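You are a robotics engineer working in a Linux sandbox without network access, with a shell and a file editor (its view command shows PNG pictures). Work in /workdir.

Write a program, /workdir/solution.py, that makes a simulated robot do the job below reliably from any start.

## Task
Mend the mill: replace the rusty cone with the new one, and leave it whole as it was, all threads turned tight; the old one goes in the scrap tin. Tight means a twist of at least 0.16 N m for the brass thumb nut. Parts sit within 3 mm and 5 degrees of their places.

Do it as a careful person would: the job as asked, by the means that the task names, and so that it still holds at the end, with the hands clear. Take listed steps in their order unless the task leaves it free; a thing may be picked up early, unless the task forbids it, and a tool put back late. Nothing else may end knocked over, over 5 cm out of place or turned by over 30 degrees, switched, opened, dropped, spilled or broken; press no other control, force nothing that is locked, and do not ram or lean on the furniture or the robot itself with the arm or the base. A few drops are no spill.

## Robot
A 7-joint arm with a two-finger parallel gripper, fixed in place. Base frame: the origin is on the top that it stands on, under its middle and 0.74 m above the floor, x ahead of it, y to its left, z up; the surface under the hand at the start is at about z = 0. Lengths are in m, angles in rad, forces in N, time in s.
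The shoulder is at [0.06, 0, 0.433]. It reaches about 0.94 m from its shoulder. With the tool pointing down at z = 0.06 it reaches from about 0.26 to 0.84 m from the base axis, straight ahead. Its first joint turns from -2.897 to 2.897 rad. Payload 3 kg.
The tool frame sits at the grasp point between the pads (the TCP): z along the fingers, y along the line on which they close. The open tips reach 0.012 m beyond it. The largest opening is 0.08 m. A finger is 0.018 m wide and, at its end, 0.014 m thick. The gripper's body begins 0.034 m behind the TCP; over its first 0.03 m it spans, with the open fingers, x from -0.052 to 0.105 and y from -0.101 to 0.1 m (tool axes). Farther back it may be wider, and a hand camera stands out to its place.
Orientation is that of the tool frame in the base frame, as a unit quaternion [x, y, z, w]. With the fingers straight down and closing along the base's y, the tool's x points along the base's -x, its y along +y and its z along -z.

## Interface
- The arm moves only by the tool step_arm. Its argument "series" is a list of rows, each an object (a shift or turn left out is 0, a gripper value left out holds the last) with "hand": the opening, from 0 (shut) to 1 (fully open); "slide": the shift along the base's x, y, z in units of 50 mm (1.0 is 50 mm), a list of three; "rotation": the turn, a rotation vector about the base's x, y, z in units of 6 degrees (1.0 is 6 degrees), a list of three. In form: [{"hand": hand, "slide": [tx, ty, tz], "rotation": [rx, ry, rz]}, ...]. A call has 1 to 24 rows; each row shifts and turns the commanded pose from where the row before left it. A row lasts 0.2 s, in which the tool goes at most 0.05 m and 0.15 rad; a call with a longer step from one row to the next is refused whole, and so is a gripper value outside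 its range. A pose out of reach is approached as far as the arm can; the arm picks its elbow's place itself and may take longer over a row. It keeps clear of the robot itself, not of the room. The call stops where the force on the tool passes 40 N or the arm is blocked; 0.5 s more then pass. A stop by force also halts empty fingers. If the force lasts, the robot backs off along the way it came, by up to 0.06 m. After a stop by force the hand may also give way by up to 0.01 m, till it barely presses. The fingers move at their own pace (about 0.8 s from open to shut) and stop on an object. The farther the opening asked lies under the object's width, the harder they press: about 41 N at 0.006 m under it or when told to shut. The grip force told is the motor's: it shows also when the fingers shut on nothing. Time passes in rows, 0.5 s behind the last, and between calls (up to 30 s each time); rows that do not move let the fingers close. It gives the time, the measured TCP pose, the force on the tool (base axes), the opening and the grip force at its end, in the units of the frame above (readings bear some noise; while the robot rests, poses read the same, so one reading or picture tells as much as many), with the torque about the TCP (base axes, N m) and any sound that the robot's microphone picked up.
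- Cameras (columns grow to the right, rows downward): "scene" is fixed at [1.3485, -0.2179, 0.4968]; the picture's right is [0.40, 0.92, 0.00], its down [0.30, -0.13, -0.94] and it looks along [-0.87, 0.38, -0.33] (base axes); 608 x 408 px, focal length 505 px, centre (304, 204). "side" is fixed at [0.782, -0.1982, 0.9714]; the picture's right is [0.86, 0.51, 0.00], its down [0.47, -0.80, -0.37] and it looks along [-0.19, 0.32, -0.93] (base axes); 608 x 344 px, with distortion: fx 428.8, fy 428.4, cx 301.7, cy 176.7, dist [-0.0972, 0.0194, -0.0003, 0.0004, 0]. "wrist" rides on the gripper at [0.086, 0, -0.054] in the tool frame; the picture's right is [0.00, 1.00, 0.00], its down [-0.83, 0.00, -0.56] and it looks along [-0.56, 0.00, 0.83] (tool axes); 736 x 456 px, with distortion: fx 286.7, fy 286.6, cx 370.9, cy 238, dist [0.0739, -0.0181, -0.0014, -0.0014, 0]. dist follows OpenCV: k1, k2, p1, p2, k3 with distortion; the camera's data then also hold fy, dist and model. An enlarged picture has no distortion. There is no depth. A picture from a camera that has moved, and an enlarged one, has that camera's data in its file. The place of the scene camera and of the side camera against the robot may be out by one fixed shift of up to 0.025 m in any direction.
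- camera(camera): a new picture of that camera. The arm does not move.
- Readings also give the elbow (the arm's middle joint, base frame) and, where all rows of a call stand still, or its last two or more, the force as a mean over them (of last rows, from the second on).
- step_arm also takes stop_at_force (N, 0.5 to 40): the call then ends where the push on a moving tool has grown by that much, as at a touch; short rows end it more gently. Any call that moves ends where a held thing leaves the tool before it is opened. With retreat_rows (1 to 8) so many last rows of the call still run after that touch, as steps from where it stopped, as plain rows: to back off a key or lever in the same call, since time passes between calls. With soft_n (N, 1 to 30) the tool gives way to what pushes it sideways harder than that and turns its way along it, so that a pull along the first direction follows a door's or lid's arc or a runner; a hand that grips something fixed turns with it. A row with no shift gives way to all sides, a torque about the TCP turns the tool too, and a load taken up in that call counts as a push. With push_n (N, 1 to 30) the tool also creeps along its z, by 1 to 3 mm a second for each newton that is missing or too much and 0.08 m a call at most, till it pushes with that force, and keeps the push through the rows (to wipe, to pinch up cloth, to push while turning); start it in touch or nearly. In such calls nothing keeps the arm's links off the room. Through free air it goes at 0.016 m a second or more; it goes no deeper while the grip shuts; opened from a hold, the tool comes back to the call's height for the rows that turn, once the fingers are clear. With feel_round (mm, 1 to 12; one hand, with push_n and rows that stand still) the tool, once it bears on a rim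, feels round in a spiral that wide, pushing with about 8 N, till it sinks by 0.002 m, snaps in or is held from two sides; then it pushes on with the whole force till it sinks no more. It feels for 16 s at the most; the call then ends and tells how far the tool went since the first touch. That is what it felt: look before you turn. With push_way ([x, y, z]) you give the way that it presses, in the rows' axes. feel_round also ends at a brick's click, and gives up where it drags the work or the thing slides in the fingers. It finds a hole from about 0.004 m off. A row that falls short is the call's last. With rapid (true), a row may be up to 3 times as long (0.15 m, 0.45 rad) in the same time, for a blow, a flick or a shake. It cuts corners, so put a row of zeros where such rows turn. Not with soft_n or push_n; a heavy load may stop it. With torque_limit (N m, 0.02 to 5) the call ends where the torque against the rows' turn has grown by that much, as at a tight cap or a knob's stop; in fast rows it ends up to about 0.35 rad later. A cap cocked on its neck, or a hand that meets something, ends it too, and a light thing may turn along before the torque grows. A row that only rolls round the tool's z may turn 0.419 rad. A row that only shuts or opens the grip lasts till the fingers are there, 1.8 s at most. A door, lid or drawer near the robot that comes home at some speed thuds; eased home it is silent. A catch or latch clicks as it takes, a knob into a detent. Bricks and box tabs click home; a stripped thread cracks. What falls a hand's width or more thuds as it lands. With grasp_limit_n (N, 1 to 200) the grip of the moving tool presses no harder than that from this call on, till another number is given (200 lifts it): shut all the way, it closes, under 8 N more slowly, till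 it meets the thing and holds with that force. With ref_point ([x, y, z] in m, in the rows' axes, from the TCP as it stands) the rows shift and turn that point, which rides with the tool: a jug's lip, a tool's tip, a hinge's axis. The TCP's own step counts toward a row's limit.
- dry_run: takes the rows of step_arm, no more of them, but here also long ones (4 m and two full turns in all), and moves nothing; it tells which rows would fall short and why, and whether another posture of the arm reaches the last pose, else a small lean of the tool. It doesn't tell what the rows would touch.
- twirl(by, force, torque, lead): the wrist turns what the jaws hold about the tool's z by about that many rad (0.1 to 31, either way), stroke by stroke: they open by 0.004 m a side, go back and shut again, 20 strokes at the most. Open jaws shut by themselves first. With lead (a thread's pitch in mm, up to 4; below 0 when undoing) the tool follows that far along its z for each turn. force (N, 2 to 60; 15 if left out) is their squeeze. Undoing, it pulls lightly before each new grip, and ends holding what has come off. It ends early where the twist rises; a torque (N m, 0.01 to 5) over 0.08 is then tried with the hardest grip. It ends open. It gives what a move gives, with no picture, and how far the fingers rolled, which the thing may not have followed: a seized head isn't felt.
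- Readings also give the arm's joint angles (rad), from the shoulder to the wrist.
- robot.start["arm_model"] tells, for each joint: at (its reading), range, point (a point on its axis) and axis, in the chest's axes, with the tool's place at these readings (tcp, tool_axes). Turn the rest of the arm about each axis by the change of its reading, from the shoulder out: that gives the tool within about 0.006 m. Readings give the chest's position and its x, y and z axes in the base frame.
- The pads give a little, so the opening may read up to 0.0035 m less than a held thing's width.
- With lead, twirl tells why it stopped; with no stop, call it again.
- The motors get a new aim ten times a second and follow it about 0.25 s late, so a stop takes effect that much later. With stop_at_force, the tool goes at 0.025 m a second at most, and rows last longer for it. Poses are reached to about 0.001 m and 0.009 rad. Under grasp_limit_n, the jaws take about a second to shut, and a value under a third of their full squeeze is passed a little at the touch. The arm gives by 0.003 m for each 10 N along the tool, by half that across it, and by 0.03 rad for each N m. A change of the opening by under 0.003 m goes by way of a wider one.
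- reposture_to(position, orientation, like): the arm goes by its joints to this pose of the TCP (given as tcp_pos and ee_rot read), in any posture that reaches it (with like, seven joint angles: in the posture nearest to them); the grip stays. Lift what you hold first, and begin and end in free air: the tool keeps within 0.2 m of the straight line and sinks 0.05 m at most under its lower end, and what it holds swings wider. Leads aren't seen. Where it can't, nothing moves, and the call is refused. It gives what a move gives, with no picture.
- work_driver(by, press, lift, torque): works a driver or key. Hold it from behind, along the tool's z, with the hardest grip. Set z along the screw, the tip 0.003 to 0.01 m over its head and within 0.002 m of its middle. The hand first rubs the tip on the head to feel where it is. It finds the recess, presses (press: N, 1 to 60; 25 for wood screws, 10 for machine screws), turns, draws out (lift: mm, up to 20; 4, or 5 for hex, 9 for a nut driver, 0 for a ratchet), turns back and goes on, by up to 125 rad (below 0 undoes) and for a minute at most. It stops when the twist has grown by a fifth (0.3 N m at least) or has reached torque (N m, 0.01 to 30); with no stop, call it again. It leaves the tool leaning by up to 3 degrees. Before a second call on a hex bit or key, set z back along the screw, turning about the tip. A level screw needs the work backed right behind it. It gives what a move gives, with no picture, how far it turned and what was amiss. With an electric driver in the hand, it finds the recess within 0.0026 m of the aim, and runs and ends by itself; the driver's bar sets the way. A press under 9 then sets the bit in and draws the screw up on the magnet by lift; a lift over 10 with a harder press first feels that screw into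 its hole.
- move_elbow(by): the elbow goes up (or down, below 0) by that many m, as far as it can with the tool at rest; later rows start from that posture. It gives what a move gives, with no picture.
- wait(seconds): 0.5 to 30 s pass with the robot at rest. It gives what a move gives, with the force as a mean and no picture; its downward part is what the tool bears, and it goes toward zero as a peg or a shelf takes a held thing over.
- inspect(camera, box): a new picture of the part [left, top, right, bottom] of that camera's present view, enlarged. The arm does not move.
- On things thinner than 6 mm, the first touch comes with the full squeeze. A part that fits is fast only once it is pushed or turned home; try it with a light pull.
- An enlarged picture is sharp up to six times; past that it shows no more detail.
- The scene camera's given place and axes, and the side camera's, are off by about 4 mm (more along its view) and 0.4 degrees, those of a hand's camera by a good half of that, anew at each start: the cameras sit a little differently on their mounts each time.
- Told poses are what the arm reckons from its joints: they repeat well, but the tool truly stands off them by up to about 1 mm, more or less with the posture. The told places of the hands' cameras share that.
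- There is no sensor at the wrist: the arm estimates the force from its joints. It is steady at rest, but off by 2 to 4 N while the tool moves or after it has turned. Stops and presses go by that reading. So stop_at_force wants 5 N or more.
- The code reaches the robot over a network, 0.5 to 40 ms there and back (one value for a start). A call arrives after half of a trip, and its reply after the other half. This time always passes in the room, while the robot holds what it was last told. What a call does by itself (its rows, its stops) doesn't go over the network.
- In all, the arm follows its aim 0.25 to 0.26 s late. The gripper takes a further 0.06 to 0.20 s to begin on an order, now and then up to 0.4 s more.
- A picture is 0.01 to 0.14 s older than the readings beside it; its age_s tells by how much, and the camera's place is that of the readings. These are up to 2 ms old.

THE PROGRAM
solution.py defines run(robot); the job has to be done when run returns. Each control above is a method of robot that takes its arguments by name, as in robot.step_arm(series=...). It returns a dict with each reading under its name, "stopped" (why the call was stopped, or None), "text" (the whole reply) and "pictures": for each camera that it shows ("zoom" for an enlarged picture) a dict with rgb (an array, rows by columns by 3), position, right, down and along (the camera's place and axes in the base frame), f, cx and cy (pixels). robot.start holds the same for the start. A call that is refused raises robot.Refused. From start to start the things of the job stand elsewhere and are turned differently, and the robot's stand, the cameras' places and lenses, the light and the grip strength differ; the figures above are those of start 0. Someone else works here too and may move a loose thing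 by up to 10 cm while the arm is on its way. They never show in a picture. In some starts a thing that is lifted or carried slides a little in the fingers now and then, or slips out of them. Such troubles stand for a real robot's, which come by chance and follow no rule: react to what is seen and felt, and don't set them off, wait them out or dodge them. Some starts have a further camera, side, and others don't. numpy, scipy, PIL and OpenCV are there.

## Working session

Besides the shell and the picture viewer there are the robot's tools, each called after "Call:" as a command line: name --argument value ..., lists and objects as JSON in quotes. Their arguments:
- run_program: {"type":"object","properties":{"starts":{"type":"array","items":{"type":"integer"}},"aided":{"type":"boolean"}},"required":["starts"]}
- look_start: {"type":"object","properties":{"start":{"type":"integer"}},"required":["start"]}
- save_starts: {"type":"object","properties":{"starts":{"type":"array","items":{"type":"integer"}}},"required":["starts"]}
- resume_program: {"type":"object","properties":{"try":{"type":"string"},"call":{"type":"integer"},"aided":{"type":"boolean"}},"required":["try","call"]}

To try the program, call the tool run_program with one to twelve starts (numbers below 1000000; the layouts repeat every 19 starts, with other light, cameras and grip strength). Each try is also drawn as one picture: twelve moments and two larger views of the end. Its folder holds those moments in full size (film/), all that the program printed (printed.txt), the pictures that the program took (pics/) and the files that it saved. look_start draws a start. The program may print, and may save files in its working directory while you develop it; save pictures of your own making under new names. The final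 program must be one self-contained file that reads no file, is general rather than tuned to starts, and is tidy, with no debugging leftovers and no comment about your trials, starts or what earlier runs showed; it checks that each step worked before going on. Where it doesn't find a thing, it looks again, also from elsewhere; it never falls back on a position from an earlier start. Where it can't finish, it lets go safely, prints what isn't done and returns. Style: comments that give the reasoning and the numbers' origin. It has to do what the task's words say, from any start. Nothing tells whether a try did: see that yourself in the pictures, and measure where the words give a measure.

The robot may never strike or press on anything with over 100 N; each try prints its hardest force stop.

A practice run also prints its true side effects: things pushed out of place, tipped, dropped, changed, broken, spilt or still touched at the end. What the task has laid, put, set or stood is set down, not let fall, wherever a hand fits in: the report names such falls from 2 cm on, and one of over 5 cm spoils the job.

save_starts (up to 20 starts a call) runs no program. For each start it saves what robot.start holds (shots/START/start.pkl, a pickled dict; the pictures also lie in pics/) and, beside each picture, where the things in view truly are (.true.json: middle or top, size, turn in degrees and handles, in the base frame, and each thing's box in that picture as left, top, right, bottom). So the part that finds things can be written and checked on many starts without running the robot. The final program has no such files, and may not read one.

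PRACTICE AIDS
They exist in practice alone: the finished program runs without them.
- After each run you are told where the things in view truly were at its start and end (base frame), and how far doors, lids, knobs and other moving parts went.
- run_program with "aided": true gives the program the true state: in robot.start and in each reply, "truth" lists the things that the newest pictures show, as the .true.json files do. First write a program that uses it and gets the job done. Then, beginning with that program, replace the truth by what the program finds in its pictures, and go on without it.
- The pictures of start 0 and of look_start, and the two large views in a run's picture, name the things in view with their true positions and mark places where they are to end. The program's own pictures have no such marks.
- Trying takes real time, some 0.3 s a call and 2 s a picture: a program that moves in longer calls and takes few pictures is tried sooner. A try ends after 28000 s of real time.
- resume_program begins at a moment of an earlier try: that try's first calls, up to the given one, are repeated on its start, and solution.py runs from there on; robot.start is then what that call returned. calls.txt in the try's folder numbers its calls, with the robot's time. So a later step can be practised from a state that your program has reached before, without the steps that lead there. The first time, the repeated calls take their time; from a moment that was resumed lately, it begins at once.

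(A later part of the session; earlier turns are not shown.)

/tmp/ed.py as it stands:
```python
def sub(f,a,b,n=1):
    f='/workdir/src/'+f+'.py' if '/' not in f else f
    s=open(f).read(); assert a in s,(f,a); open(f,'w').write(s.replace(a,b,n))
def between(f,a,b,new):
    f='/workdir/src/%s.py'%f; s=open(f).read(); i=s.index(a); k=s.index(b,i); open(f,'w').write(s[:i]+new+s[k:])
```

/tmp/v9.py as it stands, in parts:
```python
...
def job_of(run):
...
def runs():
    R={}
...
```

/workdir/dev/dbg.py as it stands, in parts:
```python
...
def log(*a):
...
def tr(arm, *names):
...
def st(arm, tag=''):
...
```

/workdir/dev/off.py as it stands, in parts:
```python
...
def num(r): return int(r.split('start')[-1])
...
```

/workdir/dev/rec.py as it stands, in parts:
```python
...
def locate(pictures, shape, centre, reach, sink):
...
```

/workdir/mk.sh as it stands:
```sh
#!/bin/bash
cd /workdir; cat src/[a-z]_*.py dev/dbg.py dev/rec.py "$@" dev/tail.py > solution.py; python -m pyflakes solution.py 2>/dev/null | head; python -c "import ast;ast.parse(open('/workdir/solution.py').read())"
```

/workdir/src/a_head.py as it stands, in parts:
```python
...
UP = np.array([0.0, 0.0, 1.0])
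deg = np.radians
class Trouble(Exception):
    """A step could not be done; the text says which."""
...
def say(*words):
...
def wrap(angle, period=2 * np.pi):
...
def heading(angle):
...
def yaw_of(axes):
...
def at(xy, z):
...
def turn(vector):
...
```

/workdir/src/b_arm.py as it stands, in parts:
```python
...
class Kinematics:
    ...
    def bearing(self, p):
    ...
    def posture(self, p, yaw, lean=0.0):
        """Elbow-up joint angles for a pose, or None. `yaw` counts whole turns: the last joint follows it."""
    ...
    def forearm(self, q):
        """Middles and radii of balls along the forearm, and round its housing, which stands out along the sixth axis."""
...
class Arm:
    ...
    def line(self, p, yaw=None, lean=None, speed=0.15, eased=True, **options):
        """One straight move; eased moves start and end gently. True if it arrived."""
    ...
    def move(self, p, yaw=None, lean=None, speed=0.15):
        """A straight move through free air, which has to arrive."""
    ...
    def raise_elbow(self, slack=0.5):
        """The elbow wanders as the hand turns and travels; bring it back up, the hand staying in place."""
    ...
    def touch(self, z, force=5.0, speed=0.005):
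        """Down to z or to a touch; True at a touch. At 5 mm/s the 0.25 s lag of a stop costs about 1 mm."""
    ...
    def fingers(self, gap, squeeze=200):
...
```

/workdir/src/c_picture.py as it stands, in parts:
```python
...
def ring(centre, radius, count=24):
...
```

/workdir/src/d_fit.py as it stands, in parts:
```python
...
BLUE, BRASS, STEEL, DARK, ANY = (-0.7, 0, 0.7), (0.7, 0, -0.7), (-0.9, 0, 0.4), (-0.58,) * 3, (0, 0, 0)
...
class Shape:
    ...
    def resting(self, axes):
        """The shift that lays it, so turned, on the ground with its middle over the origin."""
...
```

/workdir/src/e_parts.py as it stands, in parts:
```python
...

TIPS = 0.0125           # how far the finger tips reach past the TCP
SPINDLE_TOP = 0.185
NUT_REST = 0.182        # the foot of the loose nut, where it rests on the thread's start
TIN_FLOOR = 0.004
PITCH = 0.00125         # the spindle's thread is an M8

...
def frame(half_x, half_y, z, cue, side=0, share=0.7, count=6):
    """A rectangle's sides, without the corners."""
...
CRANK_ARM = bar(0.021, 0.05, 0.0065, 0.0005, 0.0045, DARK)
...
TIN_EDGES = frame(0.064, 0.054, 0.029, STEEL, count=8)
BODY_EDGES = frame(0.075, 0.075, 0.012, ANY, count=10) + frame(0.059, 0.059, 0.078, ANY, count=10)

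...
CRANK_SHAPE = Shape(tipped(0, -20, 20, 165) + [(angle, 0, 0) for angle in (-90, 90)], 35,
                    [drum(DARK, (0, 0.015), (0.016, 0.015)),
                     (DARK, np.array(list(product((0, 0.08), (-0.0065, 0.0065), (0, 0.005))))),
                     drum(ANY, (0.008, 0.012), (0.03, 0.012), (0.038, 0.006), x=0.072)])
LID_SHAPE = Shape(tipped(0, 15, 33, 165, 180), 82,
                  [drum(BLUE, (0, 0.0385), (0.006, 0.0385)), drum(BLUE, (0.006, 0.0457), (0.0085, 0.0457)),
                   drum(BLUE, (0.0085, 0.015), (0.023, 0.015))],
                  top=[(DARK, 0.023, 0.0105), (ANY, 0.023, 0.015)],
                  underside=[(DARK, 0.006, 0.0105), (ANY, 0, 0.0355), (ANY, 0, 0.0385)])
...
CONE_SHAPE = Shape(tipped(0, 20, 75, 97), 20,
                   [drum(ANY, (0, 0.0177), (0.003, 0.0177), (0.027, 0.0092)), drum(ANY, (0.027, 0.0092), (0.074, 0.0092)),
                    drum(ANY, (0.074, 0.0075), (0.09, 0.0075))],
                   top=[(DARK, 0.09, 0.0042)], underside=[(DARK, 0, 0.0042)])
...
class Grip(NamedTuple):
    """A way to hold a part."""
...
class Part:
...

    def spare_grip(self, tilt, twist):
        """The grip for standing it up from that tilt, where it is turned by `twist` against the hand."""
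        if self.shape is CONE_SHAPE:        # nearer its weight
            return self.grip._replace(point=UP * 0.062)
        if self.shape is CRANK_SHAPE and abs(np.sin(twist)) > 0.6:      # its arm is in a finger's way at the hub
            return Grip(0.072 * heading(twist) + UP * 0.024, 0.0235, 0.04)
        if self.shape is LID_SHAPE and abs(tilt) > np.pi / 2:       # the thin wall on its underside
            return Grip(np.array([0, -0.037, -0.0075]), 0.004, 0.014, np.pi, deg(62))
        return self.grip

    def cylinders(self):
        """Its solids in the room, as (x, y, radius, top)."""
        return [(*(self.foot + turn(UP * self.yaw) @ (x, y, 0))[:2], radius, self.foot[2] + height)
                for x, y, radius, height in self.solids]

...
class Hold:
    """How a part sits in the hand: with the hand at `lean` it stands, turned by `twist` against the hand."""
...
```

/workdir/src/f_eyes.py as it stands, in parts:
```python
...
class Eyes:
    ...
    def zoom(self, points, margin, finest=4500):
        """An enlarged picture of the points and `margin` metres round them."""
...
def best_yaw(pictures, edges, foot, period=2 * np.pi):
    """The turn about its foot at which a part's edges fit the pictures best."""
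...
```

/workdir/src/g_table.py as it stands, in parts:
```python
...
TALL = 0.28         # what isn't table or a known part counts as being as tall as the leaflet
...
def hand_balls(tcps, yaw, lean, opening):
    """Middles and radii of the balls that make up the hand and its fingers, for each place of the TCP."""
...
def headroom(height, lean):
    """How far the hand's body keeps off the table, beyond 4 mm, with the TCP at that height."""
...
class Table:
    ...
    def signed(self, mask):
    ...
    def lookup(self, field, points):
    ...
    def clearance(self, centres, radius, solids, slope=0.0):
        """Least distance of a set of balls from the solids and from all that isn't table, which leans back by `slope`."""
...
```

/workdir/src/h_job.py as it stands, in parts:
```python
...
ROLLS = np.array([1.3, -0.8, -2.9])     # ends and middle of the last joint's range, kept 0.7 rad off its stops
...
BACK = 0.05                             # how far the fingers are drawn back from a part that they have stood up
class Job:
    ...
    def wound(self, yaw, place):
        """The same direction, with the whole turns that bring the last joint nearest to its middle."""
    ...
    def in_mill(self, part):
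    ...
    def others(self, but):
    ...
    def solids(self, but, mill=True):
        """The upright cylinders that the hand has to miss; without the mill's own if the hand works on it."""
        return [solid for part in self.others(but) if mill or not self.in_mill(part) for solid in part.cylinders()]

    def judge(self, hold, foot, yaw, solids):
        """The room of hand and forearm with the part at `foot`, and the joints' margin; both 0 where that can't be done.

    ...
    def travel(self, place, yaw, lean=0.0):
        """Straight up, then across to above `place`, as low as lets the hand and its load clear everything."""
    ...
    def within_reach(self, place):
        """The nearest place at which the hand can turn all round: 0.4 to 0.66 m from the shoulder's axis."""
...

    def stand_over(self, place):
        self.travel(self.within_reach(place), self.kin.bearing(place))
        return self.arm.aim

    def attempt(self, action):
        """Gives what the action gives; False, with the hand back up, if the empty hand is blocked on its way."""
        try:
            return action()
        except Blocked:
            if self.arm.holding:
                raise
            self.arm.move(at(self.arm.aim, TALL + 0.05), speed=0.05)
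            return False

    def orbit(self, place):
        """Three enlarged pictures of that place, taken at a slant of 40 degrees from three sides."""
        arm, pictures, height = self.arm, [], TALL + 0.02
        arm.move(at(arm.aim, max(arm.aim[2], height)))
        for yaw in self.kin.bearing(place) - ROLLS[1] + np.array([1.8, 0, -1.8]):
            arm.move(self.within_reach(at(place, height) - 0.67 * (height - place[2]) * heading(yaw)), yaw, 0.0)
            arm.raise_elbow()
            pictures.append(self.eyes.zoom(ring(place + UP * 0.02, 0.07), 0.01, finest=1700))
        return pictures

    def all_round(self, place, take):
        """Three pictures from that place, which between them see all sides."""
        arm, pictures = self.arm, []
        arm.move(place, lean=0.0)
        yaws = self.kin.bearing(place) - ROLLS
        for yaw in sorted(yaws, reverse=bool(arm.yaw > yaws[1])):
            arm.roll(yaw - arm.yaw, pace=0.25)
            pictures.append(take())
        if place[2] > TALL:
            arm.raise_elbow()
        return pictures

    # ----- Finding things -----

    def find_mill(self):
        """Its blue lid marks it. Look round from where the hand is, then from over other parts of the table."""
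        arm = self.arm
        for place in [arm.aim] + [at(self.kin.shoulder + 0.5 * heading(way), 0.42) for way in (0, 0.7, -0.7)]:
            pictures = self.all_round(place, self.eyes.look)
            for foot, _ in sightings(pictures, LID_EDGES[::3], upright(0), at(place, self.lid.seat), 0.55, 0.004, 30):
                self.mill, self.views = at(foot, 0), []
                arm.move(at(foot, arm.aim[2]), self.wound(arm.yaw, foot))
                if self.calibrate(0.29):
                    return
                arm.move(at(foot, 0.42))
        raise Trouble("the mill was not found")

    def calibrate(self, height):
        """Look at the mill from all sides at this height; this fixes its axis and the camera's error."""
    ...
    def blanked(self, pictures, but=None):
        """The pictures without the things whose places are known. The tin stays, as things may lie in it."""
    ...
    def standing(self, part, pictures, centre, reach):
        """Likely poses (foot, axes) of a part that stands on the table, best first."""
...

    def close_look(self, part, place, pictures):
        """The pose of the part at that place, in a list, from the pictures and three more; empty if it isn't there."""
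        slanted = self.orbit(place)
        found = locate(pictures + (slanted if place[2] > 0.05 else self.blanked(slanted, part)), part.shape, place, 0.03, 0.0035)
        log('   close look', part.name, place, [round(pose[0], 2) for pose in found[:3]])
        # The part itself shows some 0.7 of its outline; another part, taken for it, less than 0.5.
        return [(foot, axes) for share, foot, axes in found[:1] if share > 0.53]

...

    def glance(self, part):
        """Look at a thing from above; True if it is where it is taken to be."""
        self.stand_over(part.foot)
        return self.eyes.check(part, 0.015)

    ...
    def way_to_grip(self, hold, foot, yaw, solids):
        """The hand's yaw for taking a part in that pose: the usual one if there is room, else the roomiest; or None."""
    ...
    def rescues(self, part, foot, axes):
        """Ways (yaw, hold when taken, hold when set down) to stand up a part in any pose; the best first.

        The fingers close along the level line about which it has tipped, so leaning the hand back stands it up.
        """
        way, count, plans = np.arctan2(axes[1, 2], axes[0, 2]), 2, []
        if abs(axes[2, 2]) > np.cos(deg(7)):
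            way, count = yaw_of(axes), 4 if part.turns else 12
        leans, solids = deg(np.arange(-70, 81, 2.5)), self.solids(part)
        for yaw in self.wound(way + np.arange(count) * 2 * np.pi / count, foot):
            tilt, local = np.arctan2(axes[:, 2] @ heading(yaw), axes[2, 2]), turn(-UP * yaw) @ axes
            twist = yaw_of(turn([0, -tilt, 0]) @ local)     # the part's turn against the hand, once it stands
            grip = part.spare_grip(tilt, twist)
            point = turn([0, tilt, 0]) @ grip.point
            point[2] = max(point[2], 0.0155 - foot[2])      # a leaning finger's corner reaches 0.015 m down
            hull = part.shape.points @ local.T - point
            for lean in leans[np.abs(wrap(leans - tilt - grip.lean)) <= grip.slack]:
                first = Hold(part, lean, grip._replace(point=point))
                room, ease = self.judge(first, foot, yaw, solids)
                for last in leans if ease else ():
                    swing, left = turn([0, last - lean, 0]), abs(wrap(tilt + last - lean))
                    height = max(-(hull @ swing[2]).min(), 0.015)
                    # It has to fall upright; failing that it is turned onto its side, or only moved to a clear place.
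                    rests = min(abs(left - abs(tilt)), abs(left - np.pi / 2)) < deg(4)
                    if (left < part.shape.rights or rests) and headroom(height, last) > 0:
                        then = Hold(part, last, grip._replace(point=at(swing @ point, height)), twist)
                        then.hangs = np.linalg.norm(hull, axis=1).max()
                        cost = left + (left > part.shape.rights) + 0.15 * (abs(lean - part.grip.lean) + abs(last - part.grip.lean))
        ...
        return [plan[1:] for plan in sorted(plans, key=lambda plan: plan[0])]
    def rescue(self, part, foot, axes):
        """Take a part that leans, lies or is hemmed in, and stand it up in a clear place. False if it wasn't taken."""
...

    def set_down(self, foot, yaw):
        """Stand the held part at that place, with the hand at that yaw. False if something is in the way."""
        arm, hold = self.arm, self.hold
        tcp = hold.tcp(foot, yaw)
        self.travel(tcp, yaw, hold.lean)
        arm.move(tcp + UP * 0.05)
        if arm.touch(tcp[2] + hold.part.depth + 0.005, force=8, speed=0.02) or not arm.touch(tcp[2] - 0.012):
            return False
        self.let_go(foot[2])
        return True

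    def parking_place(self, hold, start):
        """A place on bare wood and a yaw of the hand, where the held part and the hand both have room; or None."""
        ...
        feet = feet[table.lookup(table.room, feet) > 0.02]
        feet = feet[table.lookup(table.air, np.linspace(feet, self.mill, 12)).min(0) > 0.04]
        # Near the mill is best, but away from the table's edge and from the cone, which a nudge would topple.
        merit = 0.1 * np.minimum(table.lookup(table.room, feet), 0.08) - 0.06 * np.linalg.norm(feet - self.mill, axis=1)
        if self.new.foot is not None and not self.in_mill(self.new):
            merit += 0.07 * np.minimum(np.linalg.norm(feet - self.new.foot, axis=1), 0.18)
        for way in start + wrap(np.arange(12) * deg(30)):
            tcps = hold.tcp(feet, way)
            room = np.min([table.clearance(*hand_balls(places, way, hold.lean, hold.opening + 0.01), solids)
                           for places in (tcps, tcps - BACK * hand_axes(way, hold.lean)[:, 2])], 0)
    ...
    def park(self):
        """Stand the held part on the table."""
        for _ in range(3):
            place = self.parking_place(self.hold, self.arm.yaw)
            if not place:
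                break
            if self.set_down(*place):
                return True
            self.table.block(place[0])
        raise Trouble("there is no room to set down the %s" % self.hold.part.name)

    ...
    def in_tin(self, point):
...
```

```bash
cd /workdir && cp -r src bak/src4 && cat > /tmp/p1.py <<'E'
import sys; sys.path.insert(0,'/tmp')
from ed import *
# --- getting about
between('h_job','    def stand_over(self, place):','    def attempt(','''    def stand_over(self, place):
        """Take the hand as nearly over that place as it can turn all round; a long way leads round the robot."""
        start, goal = self.kin.bearing(self.arm.aim), self.kin.bearing(place)
        for way in np.linspace(start, goal, int(abs(goal - start) / 1.2) + 2)[1:-1]:
            self.travel(self.kin.shoulder + 0.5 * heading(way), way)
        self.travel(self.within_reach(place), goal)
        return self.arm.aim

''')
between('h_job','    def orbit(self, place):','    def all_round(','''    def orbit(self, place):
        """Three enlarged pictures of that place, taken at a slant of 40 degrees from three sides."""
        arm, pictures, height = self.arm, [], TALL + 0.02
        arm.move(at(arm.aim, max(arm.aim[2], height)))
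        back = min(0.67 * (height - place[2]), 0.55 * np.linalg.norm((place - self.kin.shoulder)[:2]))
        for way in self.kin.bearing(place) - ROLLS[1] + np.array([1.8, 0, -1.8]):
            view = self.within_reach(at(place, height) - back * heading(way))
            yaw = self.wound(np.arctan2(*(place - view)[1::-1]), view)
            arm.move(view, np.clip(yaw, *self.kin.bearing(view) - ROLLS[::2] + [-0.3, 0.3]), 0.0)
            arm.raise_elbow()
            pictures.append(self.eyes.zoom(ring(place + UP * 0.02, 0.07), 0.01, finest=1700))
        return pictures

''')
sub('h_job','''        """The upright cylinders that the hand has to miss; without the mill's own if the hand works on it."""
        return [solid for part in self.others(but) if mill or not self.in_mill(part) for solid in part.cylinders()]
''','''        """The upright cylinders that the hand has to miss; without the mill's own if the hand works on it."""
        hollow = but.foot is not None and self.in_tin(but.foot)
        return [solid for part in self.others(but) if mill or not self.in_mill(part)
                for solid in part.cylinders(TIN_WALL if hollow and part is self.tin else None)]
''')
sub('e_parts','''    def cylinders(self):
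        """Its solids in the room, as (x, y, radius, top)."""
        return [(*(self.foot + turn(UP * self.yaw) @ (x, y, 0))[:2], radius, self.foot[2] + height)
                for x, y, radius, height in self.solids]''','''    def cylinders(self, solids=None):
        """Its solids in the room, as (x, y, radius, top)."""
        return [(*(self.foot + turn(UP * self.yaw) @ (x, y, 0))[:2], radius, self.foot[2] + height)
                for x, y, radius, height in solids or self.solids]''')
sub('e_parts','''BODY_EDGES =''','''TIN_WALL = [(x, y, 0.002, 0.03) for x, y, _ in frame(0.064, 0.054, 0, ANY, share=0.9, count=12).points]
BODY_EDGES =''')
sub('e_parts','TIN_FLOOR = 0.004\n','TIN_FLOOR, BOX_TOP = 0.004, 0.078\n')
sub('e_parts','frame(0.059, 0.059, 0.078,','frame(0.059, 0.059, BOX_TOP,')
between('e_parts','    def spare_grip(','    def cylinders(','''    def spare_grip(self, tilt, twist, lean):
        """The grip for standing it up from that tilt, where it is turned by `twist` against the leaning hand."""
        if self.shape is CONE_SHAPE:        # nearer its weight
            return self.grip._replace(point=UP * 0.062)
        if self.shape is CRANK_SHAPE and abs(np.sin(twist)) > 0.6:      # its arm is in a finger's way at the hub
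            return Grip(0.072 * heading(twist) + UP * 0.024, 0.0235, 0.04)
        if self.shape is LID_SHAPE and abs(tilt) > np.pi / 2:
            # The ring on its underside just goes between the open fingers, on the hand's side of its middle.
            return Grip(np.array([-0.016 * np.sign(lean), 0, -0.0085]), 0.074, 0.08, np.pi, deg(62))
        return self.grip

''')
between('h_job','    def close_look(','    def glance(','''    def close_look(self, part, place, pictures, reach=0.03):
        """The pose of the part at that place, in a list, from the pictures and three more; empty if it isn't there."""
        slanted = self.attempt(lambda: self.orbit(place)) or []
        found = locate(pictures + (slanted if place[2] > 0.05 else self.blanked(slanted, part)), part.shape, place, reach, 0.0035)
        log('   close look', part.name, place, [round(pose[0], 2) for pose in found[:3]])
        # A part shows some 0.7 of its outline, the mirroring cone 0.5 or more; other things mostly match less.
        return [(foot, axes) for share, foot, axes in found[:1] if share > (0.48 if part is self.new else 0.53)]

    def on_mill(self, part, pictures):
        """Poses of a part that has fallen back onto the mill. Mostly it is on the spindle, in reach of the usual grip."""
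        foot = self.mill + UP * (NUT_REST if part is self.nut else part.seat)
        if part is self.hopper:
            yield from self.close_look(part, foot, pictures)
        if not (part is self.new and self.in_mill(self.rusty)):
            yield foot, turn(UP * (best_yaw(pictures, CRANK_ARM, foot) if part is self.crank else part.yaw))
        if part.shape is CONE_SHAPE and not self.in_mill(self.hopper):
            yield from self.close_look(part, at(foot, BOX_TOP), pictures, 0.06)

    def whereabouts(self, part, place):
        """Poses at which a part lost near `place` may be. When they are used up it looks again, farther and farther off."""
        steps = [i * heading(0) + j * heading(np.pi / 3) for i, j in product(range(-2, 3), repeat=2)]
        centres, seen = at(place, 0) + 0.2 * np.array(sorted(steps, key=np.linalg.norm)), []
        nearest = np.linalg.norm(centres - self.mill, axis=1).argmin()
        for index, centre in enumerate(centres):
            distance = np.linalg.norm((centre - self.kin.shoulder)[:2])
            if self.table.lookup(self.table.signed(self.table.top), centre) < -0.05 or not 0.2 < distance < 0.9:
                continue
            pictures = self.all_round(at(self.stand_over(centre), 0.33), lambda: self.eyes.zoom(ring(centre, 0.15), 0))
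            if part is self.tin:
                yield from self.standing(part, self.blanked(pictures, part), centre, 0.15)
                continue
            if index == nearest:
                yield from self.on_mill(part, pictures)
            for share, foot, axes in locate(self.blanked(pictures, part), part.shape, centre, 0.15, 0.012)[:3]:
                middle = foot + axes @ part.shape.middle
                if share > 0.47 and all(np.linalg.norm(middle - other) > 0.025 for other in seen):
                    seen.append(middle)
                    for pose in self.close_look(part, at(middle, TIN_FLOOR * self.in_tin(middle)), pictures):
                        yield pose
                        seen.pop()      # it is there, but the hand failed: look at it anew from the next place

    def find(self, part, confirm, place=None):
        """Try `confirm` with the part where it was last seen, then wherever it may be.

        A part that has fallen over is first stood up, and one that no grip can get at is first pushed into the clear.
        """
        for turn_number in range(8):
            if part.foot is not None:
                if self.attempt(confirm):
                    return
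                place = part.foot
            say("looking for the", part.name)
            for foot, axes in self.whereabouts(part, place):
                stands = axes[2, 2] > np.cos(deg(5))
                part.foot, part.yaw = foot, yaw_of(axes)
                log('   pose', part.name, foot, 'tilt %.0f' % np.degrees(np.arccos(axes[2, 2]))); tr(self.arm, part.name)
                if part is self.rusty and self.in_tin(foot + axes @ part.shape.middle):
                    return
                if stands and self.attempt(confirm):
                    return
                if part is self.tin or stands and self.in_mill(part):
                    continue
                if self.rescue(part, foot, axes):
                    break
                if turn_number < 5 and self.attempt(lambda: self.shove(part, foot, axes)):
                    part.foot, place = None, self.arm.aim
                    break
            else:
                break
        part.foot = None
        raise Trouble("the %s was not found in a pose in which it can be taken" % part.name)

''')
between('h_job','        leans, solids = deg(np.arange(-70','                room, ease = self.judge(first','''        leans, solids = deg(np.arange(-70, 81, 2.5)), self.solids(part)
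        ground = BOX_TOP if foot[2] + (part.shape.points @ axes[2]).min() > 0.07 else 0.0
        for yaw, lean in product(self.wound(way + np.arange(count) * 2 * np.pi / count, foot), leans):
            tilt, local = np.arctan2(axes[:, 2] @ heading(yaw), axes[2, 2]), turn(-UP * yaw) @ axes
            twist = yaw_of(turn([0, -tilt, 0]) @ local)     # the part's turn against the hand, once it stands
            grip = part.spare_grip(tilt, twist, lean)
            point = turn([0, tilt, 0]) @ grip.point
            point[2] = max(point[2], ground + CORNER - foot[2])
            hull = part.shape.points @ local.T - point
            if abs(wrap(lean - tilt - grip.lean)) <= grip.slack:
                first = Hold(part, lean, grip._replace(point=point))
''')
sub('h_job',"height = max(-(hull @ swing[2]).min(), 0.015)","height = max(-(hull @ swing[2]).min(), CORNER)")
sub('e_parts',"TIPS = 0.0125           # how far the finger tips reach past the TCP\n","TIPS = 0.0125           # how far the finger tips reach past the TCP\nCORNER = 0.0155         # and how far below it the corner of a leaning finger may be\n")
sub('h_job','''            return False
        self.park()
        arm.move(arm.aim - BACK * arm.R[:, 2], speed=0.03)      # out along the fingers: the part may lean on them
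        return True
''','''            return False
        outward = at(foot - self.mill, 0)
        if 0.06 < np.linalg.norm(outward) < 0.12:       # its edge may lie under the board that tops the box
            arm.move(arm.aim + 0.012 * (outward / np.linalg.norm(outward) + UP), speed=0.03)
        self.park()
        arm.move(arm.aim - BACK * arm.R[:, 2], speed=0.03)      # out along the fingers: the part may lean on them
        return True

    def shoves(self, part, points):
        """Ways (TCPs along the stroke, yaw, lean) to push the part with these corners into the clear; the best first."""
        table, solids, middle, ranked = self.table, self.solids(part), at(points.mean(0), 0), []
        for way in map(heading, self.body.yaw + np.arange(24) * deg(15)):
            before, *after = [table.clearance(points + step * way, 0, solids) for step in (0, 0.02, 0.045, 0.07)]
            goal = middle + 0.07 * way
            if min(after) > min(before, 0.005) - 0.004 and table.lookup(table.room, goal) > 0.04:
                merit = min(after[-1], 0.05) + 0.3 * min(np.linalg.norm(goal - self.mill), 0.2)
                ranked.append((merit - 0.3 * np.linalg.norm(goal - self.within_reach(goal)), tuple(way)))
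        itself = [(x, y, 0.0, z) for x, y, z in points[::3]]
        for _, way in sorted(ranked, reverse=True):
            stroke = middle + np.outer(np.array([-0.02, 0.02, 0.06]) + ((points - middle) @ way).min(), way)
            # The tips pass just over the table, or else over the mill's plate.
            for height, lean, roll in product(CORNER + np.array([0.002, 0.012]), deg([0, 25, -25]), np.linspace(*ROLLS[::2], 17)):
                hold, yaw = Hold(part, lean, Grip(UP * height, 0.0, 0.0)), self.kin.bearing(middle) - roll
                if (height < points[:, 2].max() + 0.005
                        and table.clearance(*hand_balls(stroke[0] + UP * height, yaw, lean, 0.0), solids + itself, 0.4) > 0.002
                        and all(self.judge(hold, place, yaw, solids)[1] for place in stroke)):
                    yield stroke + UP * height, yaw, lean

    def shove(self, part, foot, axes):
        """Push a part on the table 0.07 m along with the shut fingers. False if there is no room for that."""
        arm, plans = self.arm, self.shoves(part, foot + part.shape.points @ axes.T) if foot[2] < 0.06 else []
        for stroke, yaw, lean in plans:
            log('   shove', part.name, stroke[0], stroke[-1], np.degrees([yaw, lean]))
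            self.travel(stroke[0], yaw, lean)
            arm.fingers(0, 15)
            arm.move(stroke[0] + UP * 0.06, speed=0.1)
            if not arm.touch(stroke[0][2], force=8, speed=0.015):
                arm.line(stroke[-1], speed=0.02, eased=False, stop_at_force=10)
            st(arm, 'shoved')
            return True
        return False
''')
sub('h_job','''    def set_down(self, foot, yaw):
        """Stand the held part at that place, with the hand at that yaw. False if something is in the way."""
        arm, hold = self.arm, self.hold
        tcp = hold.tcp(foot, yaw)
        self.travel(tcp, yaw, hold.lean)
        arm.move(tcp + UP * 0.05)
        if arm.touch(tcp[2] + hold.part.depth + 0.005, force=8, speed=0.02) or not arm.touch(tcp[2] - 0.012):
            return False
''','''    def set_down(self, foot, yaw, early=0.005):
        """Stand the held part at that place, with the hand at that yaw. False if it bears more than `early` too high."""
        arm, hold = self.arm, self.hold
        tcp = hold.tcp(foot, yaw)
        self.travel(tcp, yaw, hold.lean)
        arm.move(tcp + UP * 0.05)
        if arm.touch(tcp[2] + hold.part.depth + 0.005, force=8, speed=0.02):
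            if arm.p[2] > tcp[2] + hold.part.depth + early:
                return False
        elif not arm.touch(tcp[2] - 0.012):
            return False
''')
sub('h_job','''        for _ in range(3):
            place = self.parking_place(self.hold, self.arm.yaw)
            if not place:
                break
            if self.set_down(*place):
                return True
''','''        # If it bears too high at a second place as well, nothing is in the way, but it hangs askew in the fingers.
        for early in (0.005, 0.04, 0.04):
            place = self.parking_place(self.hold, self.arm.yaw)
            if not place:
                break
            if self.set_down(*place, early):
                return True
''')
between('h_job','        feet = feet[table.lookup(table.air, np.linspace','        for way in start + wrap(','''        feet = feet[table.lookup(table.air, np.linspace(feet, self.mill, 12)).min(0) > 0.04]
        # Near the mill is best, but away from the table's edge, and not by way of other things: a cone topples at a nudge.
        merit = 0.1 * np.minimum(table.lookup(table.room, feet), 0.08) - 0.09 * np.linalg.norm(feet - self.mill, axis=1)
        for other in self.others(part):
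            if not self.in_mill(other):
                passes = np.linalg.norm(np.linspace(feet, self.mill, 12) - at(other.foot, 0), axis=-1).min(0)
                merit += (0.07 if other in (self.new, self.tin) else 0.03) * np.minimum(passes, 0.18)
''')
E
python /tmp/p1.py && sed -n '/def rescues/,/def rescue(/p' src/h_job.py && ./mk.sh && python /tmp/v9.py | cut -c1-210
```

```text
    def rescues(self, part, foot, axes):
        """Ways (yaw, hold when taken, hold when set down) to stand up a part in any pose; the best first.

        The fingers close along the level line about which it has tipped, so leaning the hand back stands it up.
        """
        way, count, plans = np.arctan2(axes[1, 2], axes[0, 2]), 2, []
        if abs(axes[2, 2]) > np.cos(deg(7)):
            way, count = yaw_of(axes), 4 if part.turns else 12
        leans, solids = deg(np.arange(-70, 81, 2.5)), self.solids(part)
        ground = BOX_TOP if foot[2] + (part.shape.points @ axes[2]).min() > 0.07 else 0.0
        for yaw, lean in product(self.wound(way + np.arange(count) * 2 * np.pi / count, foot), leans):
            tilt, local = np.arctan2(axes[:, 2] @ heading(yaw), axes[2, 2]), turn(-UP * yaw) @ axes
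            twist = yaw_of(turn([0, -tilt, 0]) @ local)     # the part's turn against the hand, once it stands
            grip = part.spare_grip(tilt, twist, lean)
            point = turn([0, tilt, 0]) @ grip.point
            point[2] = max(point[2], ground + CORNER - foot[2])
            hull = part.shape.points @ local.T - point
            if abs(wrap(lean - tilt - grip.lean)) <= grip.slack:
                first = Hold(part, lean, grip._replace(point=point))
                room, ease = self.judge(first, foot, yaw, solids)
                for last in leans if ease else ():
                    swing, left = turn([0, last - lean, 0]), abs(wrap(tilt + last - lean))
                    height = max(-(hull @ swing[2]).min(), CORNER)
                    # It has to fall upright; failing that it is turned onto its side, or only moved to a clear place.
                    rests = min(abs(left - abs(tilt)), abs(left - np.pi / 2)) < deg(4)
                    if (left < part.shape.rights or rests) and headroom(height, last) > 0:
                        then = Hold(part, last, grip._replace(point=at(swing @ point, height)), twist)
                        then.hangs = np.linalg.norm(hull, axis=1).max()
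                        cost = left + (left > part.shape.rights) + 0.15 * (abs(lean - part.grip.lean) + abs(last - part.grip.lean))
                        plans.append((cost - 15 * min(room, 0.02) - 0.5 * min(ease, 0.6), yaw, first, then))
        return [plan[1:] for plan in sorted(plans, key=lambda plan: plan[0])]

    def rescue(self, part, foot, axes):
 0 | nut  83 d182 t -30 r 27 e0.5 | cra  83 d201 t  -0 r 28 e0.8 | lid  83 d175 t  30 r 25 e0.3 | hop  82 d195 t  -0 r 33 e0.6 | tin [0] 44 33 25 28 27 3s
 1 | nut  73 d182 t -30 r 25 e0.6 | cra  73 d201 t   0 r 28 e0.8 | lid  73 d275 t  -0 r 35 e0.7 | hop  99 d196 t  -0 r 26 e0.5 | tin [-14] 51 26 42 28 25 3s
 2 | nut  99 d182 t -30 r 25 e0.6 | cra  99 d159 t   0 r 16 e0.4 | lid  99 d216 t  30 r 31 e0.8 | hop  77 d183 t   0 r 27 e0.7 | tin [0] 45 27 31 16 25 4s
 3 | nut  45 d188 t -30 r 28 e0.4 | cra  45 d202 t   0 r 24 e0.7 | lid  45 d212 t   0 r 34 e0.8 | hop  67 d181 t  -0 r 25 e0.5 | tin [0] 28 25 41 24 28 4s
 4 | nut  49 d182 t -30 r 26 e0.7 | cra  49 d176 t  30 r 30 e0.4 | lid  49 d176 t   0 r 28 e0.2 | hop  68 d190 t   0 r 26 e0.6 | tin [0] 24 26 28 30 26 3s
 5 | nut  45 d201 t -30 r 37 e0.4 | cra  43 d240 t   0 r 31 e0.7 | lid  43 d362 t   0 r 22 e0.4 | hop  55 d168 t   0 r 34 e0.6 | tin [0] 27 34 22 34 39 3s
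 6 | nut  96 d170 t  -0 r 16 e0.7 | cra  85 d204 t   0 r 28 e0.4 | lid  76 d186 t -30 r 31 e0.8 | hop  99 d176 t   0 r 37 e0.6 | tin [0] 53 37 31 28 16 3s
 7 | nut  99 d181 t -30 r 27 e0.5 | cra  99 d215 t  -0 r 30 e0.8 | lid  95 d183 t -30 r 27 e0.2 | hop  97 d196 t   0 r 27 e0.4 | tin [0] 12 27 27 30 27 4s
 8 | nut  24 d183 t -30 r 29 e0.5 | cra  27 d200 t  -0 r 24 e0.8 | lid  27 d215 t   0 r 42 e0.8 | hop  61 d182 t  -0 r 26 e0.6 | tin [0] -61 26 42 24 29 3s
 9 | nut  46 d182 t -30 r 27 e0.5 | cra  46 d201 t   0 r 28 e0.8 | lid  46 d176 t   0 r 27 e0.2 | hop  64 d191 t   0 r 26 e0.8 | tin [0] 31 26 27 28 27 3s
10 | nut  74 d196 t -30 r 25 e0.4 | cra  75 d215 t  -0 r 30 e0.6 | lid  75 d328 t   0 r 27 e0.7 | hop  79 d182 t   0 r 26 e0.5 | tin [0] -16 26 27 30 25 3s
11 | nut  13 d195 t -30 r 29 e0.5 | cra  13 d237 t   0 r 28 e0.8 | lid  52 d330 t   0 r 12 e0.5 | hop  34 d213 t  -0 r 28 e0.4 | tin [0] 25 51 12 28 29 3s
12 | nut  69 d168 t -30 r 29 e0.6 | cra  55 d204 t   0 r 24 e0.8 | lid  44 d225 t   0 r 62 e0.3 | hop  86 d181 t -30 r 29 e0.5 | tin [0] -52 29 62 24 29 3s
13 | nut  16 d240 t -30 r 30 e0.7 | cra  13 d287 t   0 r 31 e0.8 | lid  27 d350 t  -0 r 26 e0.6 | hop  49 d190 t   0 r 30 e0.5 | tin [0] 48 44 26 31 30 2s
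14 | nut  99 d181 t -30 r 25 e0.7 | cra  99 d210 t   0 r 28 e0.8 | lid  99 d175 t  30 r 23 e0.4 | hop  96 d190 t   0 r 26 e0.5 | tin [0] 36 26 23 28 25 4s
15 | nut  36 d181 t -30 r 27 e0.4 | cra  36 d202 t   0 r 28 e0.6 | lid  36 d227 t  30 r 27 e0.8 | hop  63 d181 t   0 r 26 e0.6 | tin [0] 39 26 33 28 27 4s
16 | nut  72 d175 t -30 r 27 e0.5 | cra  65 d211 t  -0 r 28 e0.8 | lid  65 d188 t  30 r 26 e0.8 | hop  99 d181 t   0 r 26 e0.5 | tin [0] -45 26 26 28 27 4s
17 | nut  42 d183 t -30 r 28 e0.6 | cra  45 d204 t   0 r 28 e0.8 | lid  45 d181 t   0 r 29 e0.3 | hop  75 d208 t   0 r 28 e0.6 | tin [-29] 44 28 29 30 28 4s
18 | nut  13 d181 t -30 r 30 e0.7 | cra  13 d212 t   0 r 33 e0.8 | lid  40 d162 t   0 r 41 e0.4 | hop  49 d190 t   0 r 26 e0.5 | tin [0] -55 26 41 33 30 3s
```

```bash
cd /workdir && cat > /tmp/v13.py <<'E'
import sys; sys.path.insert(0,'/tmp')
from v9 import *
from collections import Counter
POSES={'nut':[(0,90,0),(0,180,0)],'crank':[(90,0,0),(-90,0,0),(0,163,0),(0,0,0)],'lid':[(0,180,0),(0,0,0)],'hopper':[(0,66,0),(0,0,0)],'rusty cone':[(0,96.5,0)]}
def one(run):
    j=job_of(run); rng=np.random.default_rng(num(run)); out=[]
    for p in j.parts[:5]:
        for tilt in POSES[p.name]:
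            while 1:
                A=turn(UP*rng.uniform(0,6.28))@turn(deg(np.array(tilt,float))); c=j.mill+rng.uniform(0.09,0.22)*heading(rng.uniform(0,6.28))
                foot=c+p.shape.resting(A); pts=foot+p.shape.points@A.T; p.foot=None
                if j.table.lookup(j.table.room,pts).min()>0 and j.table.clearance(pts,0,j.solids(p))>-0.002: break
            p.foot,p.yaw=foot,yaw_of(A); t0=time.time(); res='none'
            if not any(tilt) and j.way_to_grip(Hold(p,p.grip.lean),foot,p.yaw,j.solids(p)) is not None: res='pick'
            else:
                tried=[]
                for yaw,first,then in j.rescues(p,foot,A):
                    if len(tried)==8 or any(abs(then.lean-l)<deg(8) and abs(yaw-w)<0.1 for w,l in tried): continue
                    tried.append((yaw,then.lean))
                    if j.parking_place(then,yaw):
                        left=abs(wrap(deg(max(map(abs,tilt)))-abs(then.lean-first.lean))); res='up' if left<p.shape.rights else 'side' if left<deg(max(map(abs,tilt)))-0.1 else 'moved'; break
                else:
                    if next(j.shoves(p,pts),None) is not None: res='shove'
            out.append((p.name,tilt,res,time.time()-t0,num(run)%19,np.round(c-j.mill,3)))
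        if p is j.rusty: break
        p.foot=j.mill+UP*p.seat; h=Hold(p,p.grip.lean); S=j.solids(p,False)
        y=j.way_to_grip(h,p.foot,p.yaw*0+j.mill_yaw,S) if p is not j.nut else j.kin.bearing(j.mill)-ROLLS[2]
        h.twist=p.twist=wrap(j.mill_yaw-y); p.foot=None; pl=j.parking_place(h,y); p.foot,p.yaw=pl[0],pl[1]+h.twist
    return out
if __name__=='__main__':
    from multiprocessing import Pool
    R=sum(Pool(2).map(one,runs(),1),[])
    for k in dict.fromkeys(r[:2] for r in R):
        rs=[r for r in R if r[:2]==k]; print(k,dict(Counter(r[2] for r in rs)),'max %.0fs'%max(r[3] for r in rs),[(r[4],r[5][:2]) for r in rs if r[2]=='none'])
E
time python /tmp/v13.py
```

```text
('nut', (0, 90, 0)) {'shove': 6, 'moved': 5, 'up': 4, 'none': 4} max 2s [(3, array([0.098, 0.061])), (5, array([-0.127, -0.064])), (6, array([0.019, 0.088])), (12, array([-0.046, -0.087]))]
('nut', (0, 180, 0)) {'moved': 15, 'none': 4} max 3s [(2, array([ 0.171, -0.021])), (8, array([-0.031,  0.112])), (11, array([-0.076, -0.096])), (12, array([0.173, 0.044]))]
('crank', (90, 0, 0)) {'up': 6, 'shove': 2, 'moved': 7, 'none': 4} max 2s [(5, array([-0.071, -0.088])), (9, array([ 0.097, -0.023])), (11, array([-0.14 ,  0.019])), (14, array([0.048, 0.153]))]
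('crank', (-90, 0, 0)) {'shove': 5, 'moved': 4, 'up': 5, 'none': 5} max 4s [(5, array([-0.145,  0.042])), (10, array([-0.175,  0.095])), (12, array([-0.041,  0.12 ])), (13, array([-0.094, -0.075])), (16, array([-0.047, -0.093]))]
('crank', (0, 163, 0)) {'side': 15, 'shove': 3, 'none': 1} max 1s [(17, array([0.096, 0.057]))]
('crank', (0, 0, 0)) {'up': 10, 'none': 2, 'pick': 7} max 1s [(1, array([-0.008,  0.139])), (8, array([ 0.122, -0.083]))]
('lid', (0, 180, 0)) {'up': 18, 'side': 1} max 3s []
('lid', (0, 0, 0)) {'pick': 11, 'shove': 3, 'up': 5} max 1s []
('hopper', (0, 66, 0)) {'none': 4, 'up': 9, 'shove': 6} max 1s [(0, array([0.129, 0.089])), (7, array([-0.084, -0.079])), (11, array([-0.121, -0.055])), (18, array([-0.079, -0.088]))]
('hopper', (0, 0, 0)) {'pick': 17, 'none': 1, 'up': 1} max 1s [(10, array([0.046, 0.143]))]
('rusty cone', (0, 96.5, 0)) {'shove': 4, 'none': 7, 'side': 1, 'up': 7} max 3s [(1, array([-0.193, -0.027])), (4, array([-0.003, -0.131])), (6, array([0.025, 0.15 ])), (7, array([-0.068,  0.18 ])), (10, array([-0.049,  0.141])), (12, array([-0.094,  0.075])), (13, array([-0.106, -0.074]))]
real	2m26.268s
user	4m39.596s
sys	0m2.412s
```

```bash
cd /workdir && python - <<'E'
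import sys; sys.path.insert(0,'/tmp')
from ed import *
sub('h_job',"rests = min(abs(left - abs(tilt)), abs(left - np.pi / 2)) < deg(4)","rests = last == lean or abs(left - np.pi / 2) < deg(15) < abs(tilt) - left")
E
cat > /tmp/v13.py <<'E'
import sys; sys.path.insert(0,'/tmp')
from v9 import *
from collections import Counter
POSES={'nut':[(0,90,0),(0,180,0)],'crank':[(90,0,0),(-90,0,0),(0,163,0),(0,0,0)],'lid':[(0,180,0),(0,0,0)],'hopper':[(0,66,0),(0,0,0)],'rusty cone':[(0,96.5,0)]}
def step(j,p,foot,A):
    p.foot,p.yaw=foot,yaw_of(A); pts=foot+p.shape.points@A.T
    if A[2,2]>0.996 and j.way_to_grip(Hold(p,p.grip.lean),foot,p.yaw,j.solids(p)) is not None: return 'P',foot,A
    tried=[]
    for yaw,first,then in j.rescues(p,foot,A):
        if len(tried)==8 or any(abs(then.lean-l)<deg(8) and abs(yaw-w)<0.1 for w,l in tried): continue
        tried.append((yaw,then.lean)); pl=j.parking_place(then,yaw)
        if pl:
            B=turn(UP*pl[1])@turn([0,then.lean-first.lean,0])@turn(-UP*yaw)@A; t=np.arccos(np.clip(B[2,2],-1,1))
            if then.lean==first.lean and t>p.shape.rights: return 'm',pl[0]+p.shape.resting(B),B
            ax=np.cross(B[:,2],UP); ax/=np.linalg.norm(ax)+1e-9
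            if t<p.shape.rights: B=turn(ax*t)@B; return 'u',pl[0],B
            B=turn(ax*(t-np.pi/2))@B; return 's',pl[0]+p.shape.resting(B),B
    s=next(j.shoves(p,pts),None)
    if s is None: return 'X',foot,A
    d=s[0][-1]-s[0][0]; return '>',foot+0.07*d/np.linalg.norm(d),A
def one(run):
    j=job_of(run); rng=np.random.default_rng(num(run)); out=[]
    for p in j.parts[:5]:
        for tilt in POSES[p.name]:
            while 1:
                A=turn(UP*rng.uniform(0,6.28))@turn(deg(np.array(tilt,float))); c=j.mill+rng.uniform(0.09,0.22)*heading(rng.uniform(0,6.28))
                foot=c+p.shape.resting(A); pts=foot+p.shape.points@A.T; p.foot=None
                if j.table.lookup(j.table.room,pts).min()>0 and j.table.clearance(pts,0,j.solids(p))>-0.002: break
            res=''
            while len(res)<7 and res[-1:] not in ('P','X'):
                r,foot,A=step(j,p,foot,A); res+=r
            if res[-1]!='P': pickle.dump((j.table.__dict__,[(q.foot,q.yaw) for q in j.parts],p.name,foot,A,run),open('/tmp/x_%s_%d_%d.pkl'%(p.name[:3],tilt[0]+tilt[1],num(run)%19),'wb'))
            out.append((p.name,tilt,res,num(run)%19,np.round(np.linalg.norm((c-j.kin.shoulder)[:2]),2),np.round(j.table.lookup(j.table.air,c),2),np.round(np.linalg.norm(c-j.mill),2)))
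        if p is j.rusty: break
        p.foot=j.mill+UP*p.seat; h=Hold(p,p.grip.lean); S=j.solids(p,False)
        y=j.way_to_grip(h,p.foot,j.mill_yaw,S) if p is not j.nut else j.kin.bearing(j.mill)-ROLLS[2]
        h.twist=p.twist=wrap(j.mill_yaw-y); p.foot=None; pl=j.parking_place(h,y); p.foot,p.yaw=pl[0],pl[1]+h.twist
    return out
if __name__=='__main__':
    from multiprocessing import Pool
    os.system('rm -f /tmp/x_*.pkl')
    R=sum(Pool(2).map(one,runs(),1),[])
    for k in dict.fromkeys(r[:2] for r in R):
        rs=[r for r in R if r[:2]==k]; print(k,dict(Counter(r[2] for r in rs if r[2][-1]=='P')),'|',' '.join('%s:L%d,r%.2f,air%.2f,m%.2f'%r[2:] for r in rs if r[2][-1]!='P'))
    print(np.mean([r[2][-1]=='P' for r in R]))
E
time python /tmp/v13.py
```

```text
('nut', (0, 90, 0)) {'>uP': 3, 'uP': 4, '>mmuP': 2} | mmmmmmm:L1,r0.59,air0.09,m0.15 X:L3,r0.58,air0.18,m0.12 mmmmmmm:L4,r0.60,air0.25,m0.17 X:L5,r0.30,air0.10,m0.14 X:L6,r0.27,air0.13,m0.09 >>mmmmm:L7,r0.53,air0.25,m0.12 mmmmmmm:L8,r0.59,air0.22,m0.21 X:L12,r0.38,air0.18,m0.10 mmmmmmm:L14,r0.49,air0.31,m0.16 mmmmmmm:L16,r0.53,air0.30,m0.15
('nut', (0, 180, 0)) {'ssuP': 4, 'ssmuP': 1, 'suP': 4, 'msuP': 1} | X:L2,r0.62,air0.26,m0.17 ssmmmmm:L4,r0.47,air0.27,m0.12 X:L8,r0.34,air0.07,m0.12 ssmmmmm:L9,r0.29,air0.20,m0.21 X:L11,r0.31,air0.22,m0.12 X:L12,r0.64,air0.25,m0.18 ssmmmmm:L15,r0.40,air0.27,m0.15 ssmmmmm:L16,r0.41,air0.22,m0.21 ssmmmmm:L18,r0.29,air0.11,m0.20
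('crank', (90, 0, 0)) {'uP': 6, '>muP': 1, 'muP': 7} | X:L5,r0.29,air0.09,m0.11 >X:L8,r0.28,air0.04,m0.21 X:L9,r0.59,air0.15,m0.10 X:L11,r0.29,air0.12,m0.14 X:L14,r0.63,air0.14,m0.16
('crank', (-90, 0, 0)) {'>uP': 2, '>>>uP': 1, 'm>muP': 1, '>mmuP': 1, 'uP': 5, '>>muP': 1, 'muP': 3} | X:L5,r0.41,air0.02,m0.15 X:L10,r0.17,air0.06,m0.20 X:L12,r0.51,air0.06,m0.13 X:L13,r0.30,air0.11,m0.12 X:L16,r0.36,air0.20,m0.10
('crank', (0, 163, 0)) {'suP': 15, '>suP': 1, '>>suP': 1} | X:L17,r0.62,air0.17,m0.11 >>>>>>>:L18,r0.57,air0.19,m0.12
('crank', (0, 0, 0)) {'uP': 10, 'P': 7} | X:L1,r0.50,air0.04,m0.14 X:L8,r0.56,air0.11,m0.15
('lid', (0, 180, 0)) {'uP': 18, 'suP': 1} | 
('lid', (0, 0, 0)) {'P': 11, '>uP': 1, 'uP': 5, '>>uP': 2} | 
('hopper', (0, 66, 0)) {'uP': 9, '>uP': 2, '>>uP': 1} | X:L0,r0.65,air0.10,m0.16 >X:L6,r0.25,air0.10,m0.17 X:L7,r0.34,air0.14,m0.11 X:L11,r0.28,air0.19,m0.13 >>X:L13,r0.36,air0.20,m0.20 >>>>>>>:L15,r0.66,air0.14,m0.22 X:L18,r0.37,air0.11,m0.12
('hopper', (0, 0, 0)) {'P': 17, 'uP': 1} | X:L10,r0.33,air0.05,m0.15
('rusty cone', (0, 96.5, 0)) {'>uP': 2, 'suP': 1, 'uP': 7, '>>suP': 1} | X:L1,r0.26,air0.16,m0.19 >X:L2,r0.45,air0.32,m0.12 X:L4,r0.49,air0.28,m0.13 X:L6,r0.22,air0.07,m0.15 X:L7,r0.59,air0.04,m0.19 X:L10,r0.24,air0.13,m0.15 X:L12,r0.45,air0.04,m0.12 X:L13,r0.30,air0.11,m0.13
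0.7655502392344498
real	4m8.512s
user	7m49.489s
sys	0m1.539s
```

```bash
cd /workdir && python - <<'E'
import sys; sys.path.insert(0,'/tmp')
from ed import *
sub('h_job',"abs(left - np.pi / 2) < deg(15) < abs(tilt) - left","abs(left - np.pi / 2) < deg(15) and abs(tilt) > deg(135)")
E
cat > /tmp/v14.py <<'E'
import sys; sys.path.insert(0,'/tmp')
from v9 import *
def load(f):
    T,parts,name,foot,A,run=pickle.load(open(f,'rb')); j=job_of(run)
    for q,(a,b) in zip(j.parts,parts): q.foot,q.yaw=a,b
    return j,[p for p in j.parts if p.name==name][0],foot,A
def why(j,hold,foot,yaw,solids):
    tcp=hold.tcp(foot,yaw); ps=[j.kin.posture(at(tcp,z),yaw,hold.lean) for z in (tcp[2],TALL)]
    if headroom(tcp[2],hold.lean)<0: return 'head'
    if ps[0] is None: return 'q0'
    if ps[1] is None: return 'q1'
    hand,fore=hand_balls(tcp,yaw,hold.lean,hold.opening),j.kin.forearm(ps[0])
    if np.any(fore[0][:,2]<fore[1]+0.01): return 'foretable'
    for n,b in (('hand',hand),('fore',fore)):
        if j.table.clearance(*b,[],0.4)<0: return n+'-air'
        for p in j.others(hold.part):
            if j.table.clearance(*b,p.cylinders(),0.4)<0: return n+'-'+p.name
    return 'ok'
if __name__=='__main__':
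  from collections import Counter
  for f in sys.argv[1:]:
    j,p,foot,A=load(f); C=Counter(); old=Job.judge
    def jj(self,hold,foot,yaw,solids): C[why(self,hold,foot,yaw,solids)]+=1; return old(self,hold,foot,yaw,solids)
    Job.judge=jj; R=j.rescues(p,foot,A); print(f,'rel',np.round((foot-j.mill)@turn(UP*j.body.yaw),3)[:2],dict(C),len(R)); C.clear()
    Job.judge=old; tried=[]
    for yaw,first,then in R:
        if len(tried)==8 or any(abs(then.lean-l)<deg(8) and abs(yaw-w)<0.1 for w,l in tried): continue
        tried.append((yaw,then.lean)); print('   ',np.round(np.degrees([yaw,first.lean,then.lean])),round(then.grip[2],3),bool(j.parking_place(then,yaw)))
    Job.judge=jj; s=next(j.shoves(p,foot+p.shape.points@A.T),None); Job.judge=old; print('    shove',s is not None,dict(C))
E
python /tmp/v14.py /tmp/x_nut_90_14.pkl /tmp/x_nut_90_4.pkl /tmp/x_nut_90_3.pkl /tmp/x_nut_180_2.pkl /tmp/x_rus_96_4.pkl /tmp/x_rus_96_2.pkl /tmp/x_rus_96_13.pkl /tmp/x_cra_90_9.pkl /tmp/x_cra_90_14.pkl /tmp/x_cra_-90_16.pkl
```

```text
/tmp/x_nut_90_14.pkl rel [ 0.014 -0.165] {'head': 56, 'ok': 38, 'hand-lid': 4, 'hand-crank': 9, 'foretable': 1, 'q0': 7, 'hand-mill': 7} 38
    [160.   0.   0.] 0.016 True
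    [160. -10. -10.] 0.016 True
    [-20.  18.  18.] 0.016 True
    [160. -20. -20.] 0.016 True
    [160.  10.  10.] 0.016 True
    [-20.  28.  28.] 0.016 True
    [160. -30. -30.] 0.016 True
    [-20.  38.  38.] 0.016 True
    shove True {'ok': 3}
/tmp/x_nut_90_4.pkl rel [-0.156  0.078] {'head': 56, 'q0': 27, 'ok': 20, 'hand-lid': 1, 'hand-crank': 9, 'q1': 9} 20
    [41.  0.  0.] 0.016 True
    [41. 10. 10.] 0.016 True
    [ 41. -10. -10.] 0.016 True
    [41. 20. 20.] 0.016 True
    [ 41. -20. -20.] 0.016 True
    shove True {'ok': 3}
/tmp/x_nut_90_3.pkl rel [ 0.113 -0.031] {'head': 56, 'hand-crank': 55, 'q0': 11} 0
    shove False {'fore-crank': 27, 'ok': 11, 'hand-crank': 2, 'hand-mill': 1}
/tmp/x_nut_180_2.pkl rel [-0.018 -0.171] {'head': 336, 'hand-tin': 75, 'q0': 66, 'q1': 4, 'hand-crank': 142, 'hand-new cone': 93, 'fore-crank': 16} 0
    shove False {'fore-crank': 32, 'ok': 22, 'hand-new cone': 8, 'hand-tin': 13}
/tmp/x_rus_96_4.pkl rel [-0.09  0.01] {'head': 56, 'q0': 8, 'hand-crank': 58} 0
    shove False {'ok': 17, 'hand-crank': 17}
/tmp/x_rus_96_2.pkl rel [-0.124  0.021] {'head': 56, 'hand-nut': 1, 'hand-hopper': 41, 'q0': 24} 0
    shove False {'q1': 8, 'q0': 11, 'ok': 1, 'hand-mill': 1}
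/tmp/x_rus_96_13.pkl rel [-0.168  0.033] {'head': 56, 'q0': 28, 'q1': 10, 'hand-mill': 28} 0
    shove False {'q0': 45, 'ok': 6, 'hand-mill': 5, 'q1': 1}
/tmp/x_cra_90_9.pkl rel [ 0.025 -0.095] {'head': 56, 'hand-new cone': 30, 'hand-mill': 5, 'hand-lid': 12, 'q0': 14, 'q1': 5} 0
    shove False {}
/tmp/x_cra_90_14.pkl rel [0.184 0.094] {'head': 56, 'hand-new cone': 27, 'hand-mill': 1, 'hand-lid': 34, 'q0': 4} 0
    shove False {}
/tmp/x_cra_-90_16.pkl rel [-0.089 -0.078] {'head': 56, 'hand-lid': 39, 'q0': 26, 'hand-mill': 1} 0
    shove False {'ok': 79, 'hand-mill': 41, 'q0': 36, 'hand-lid': 20}
```

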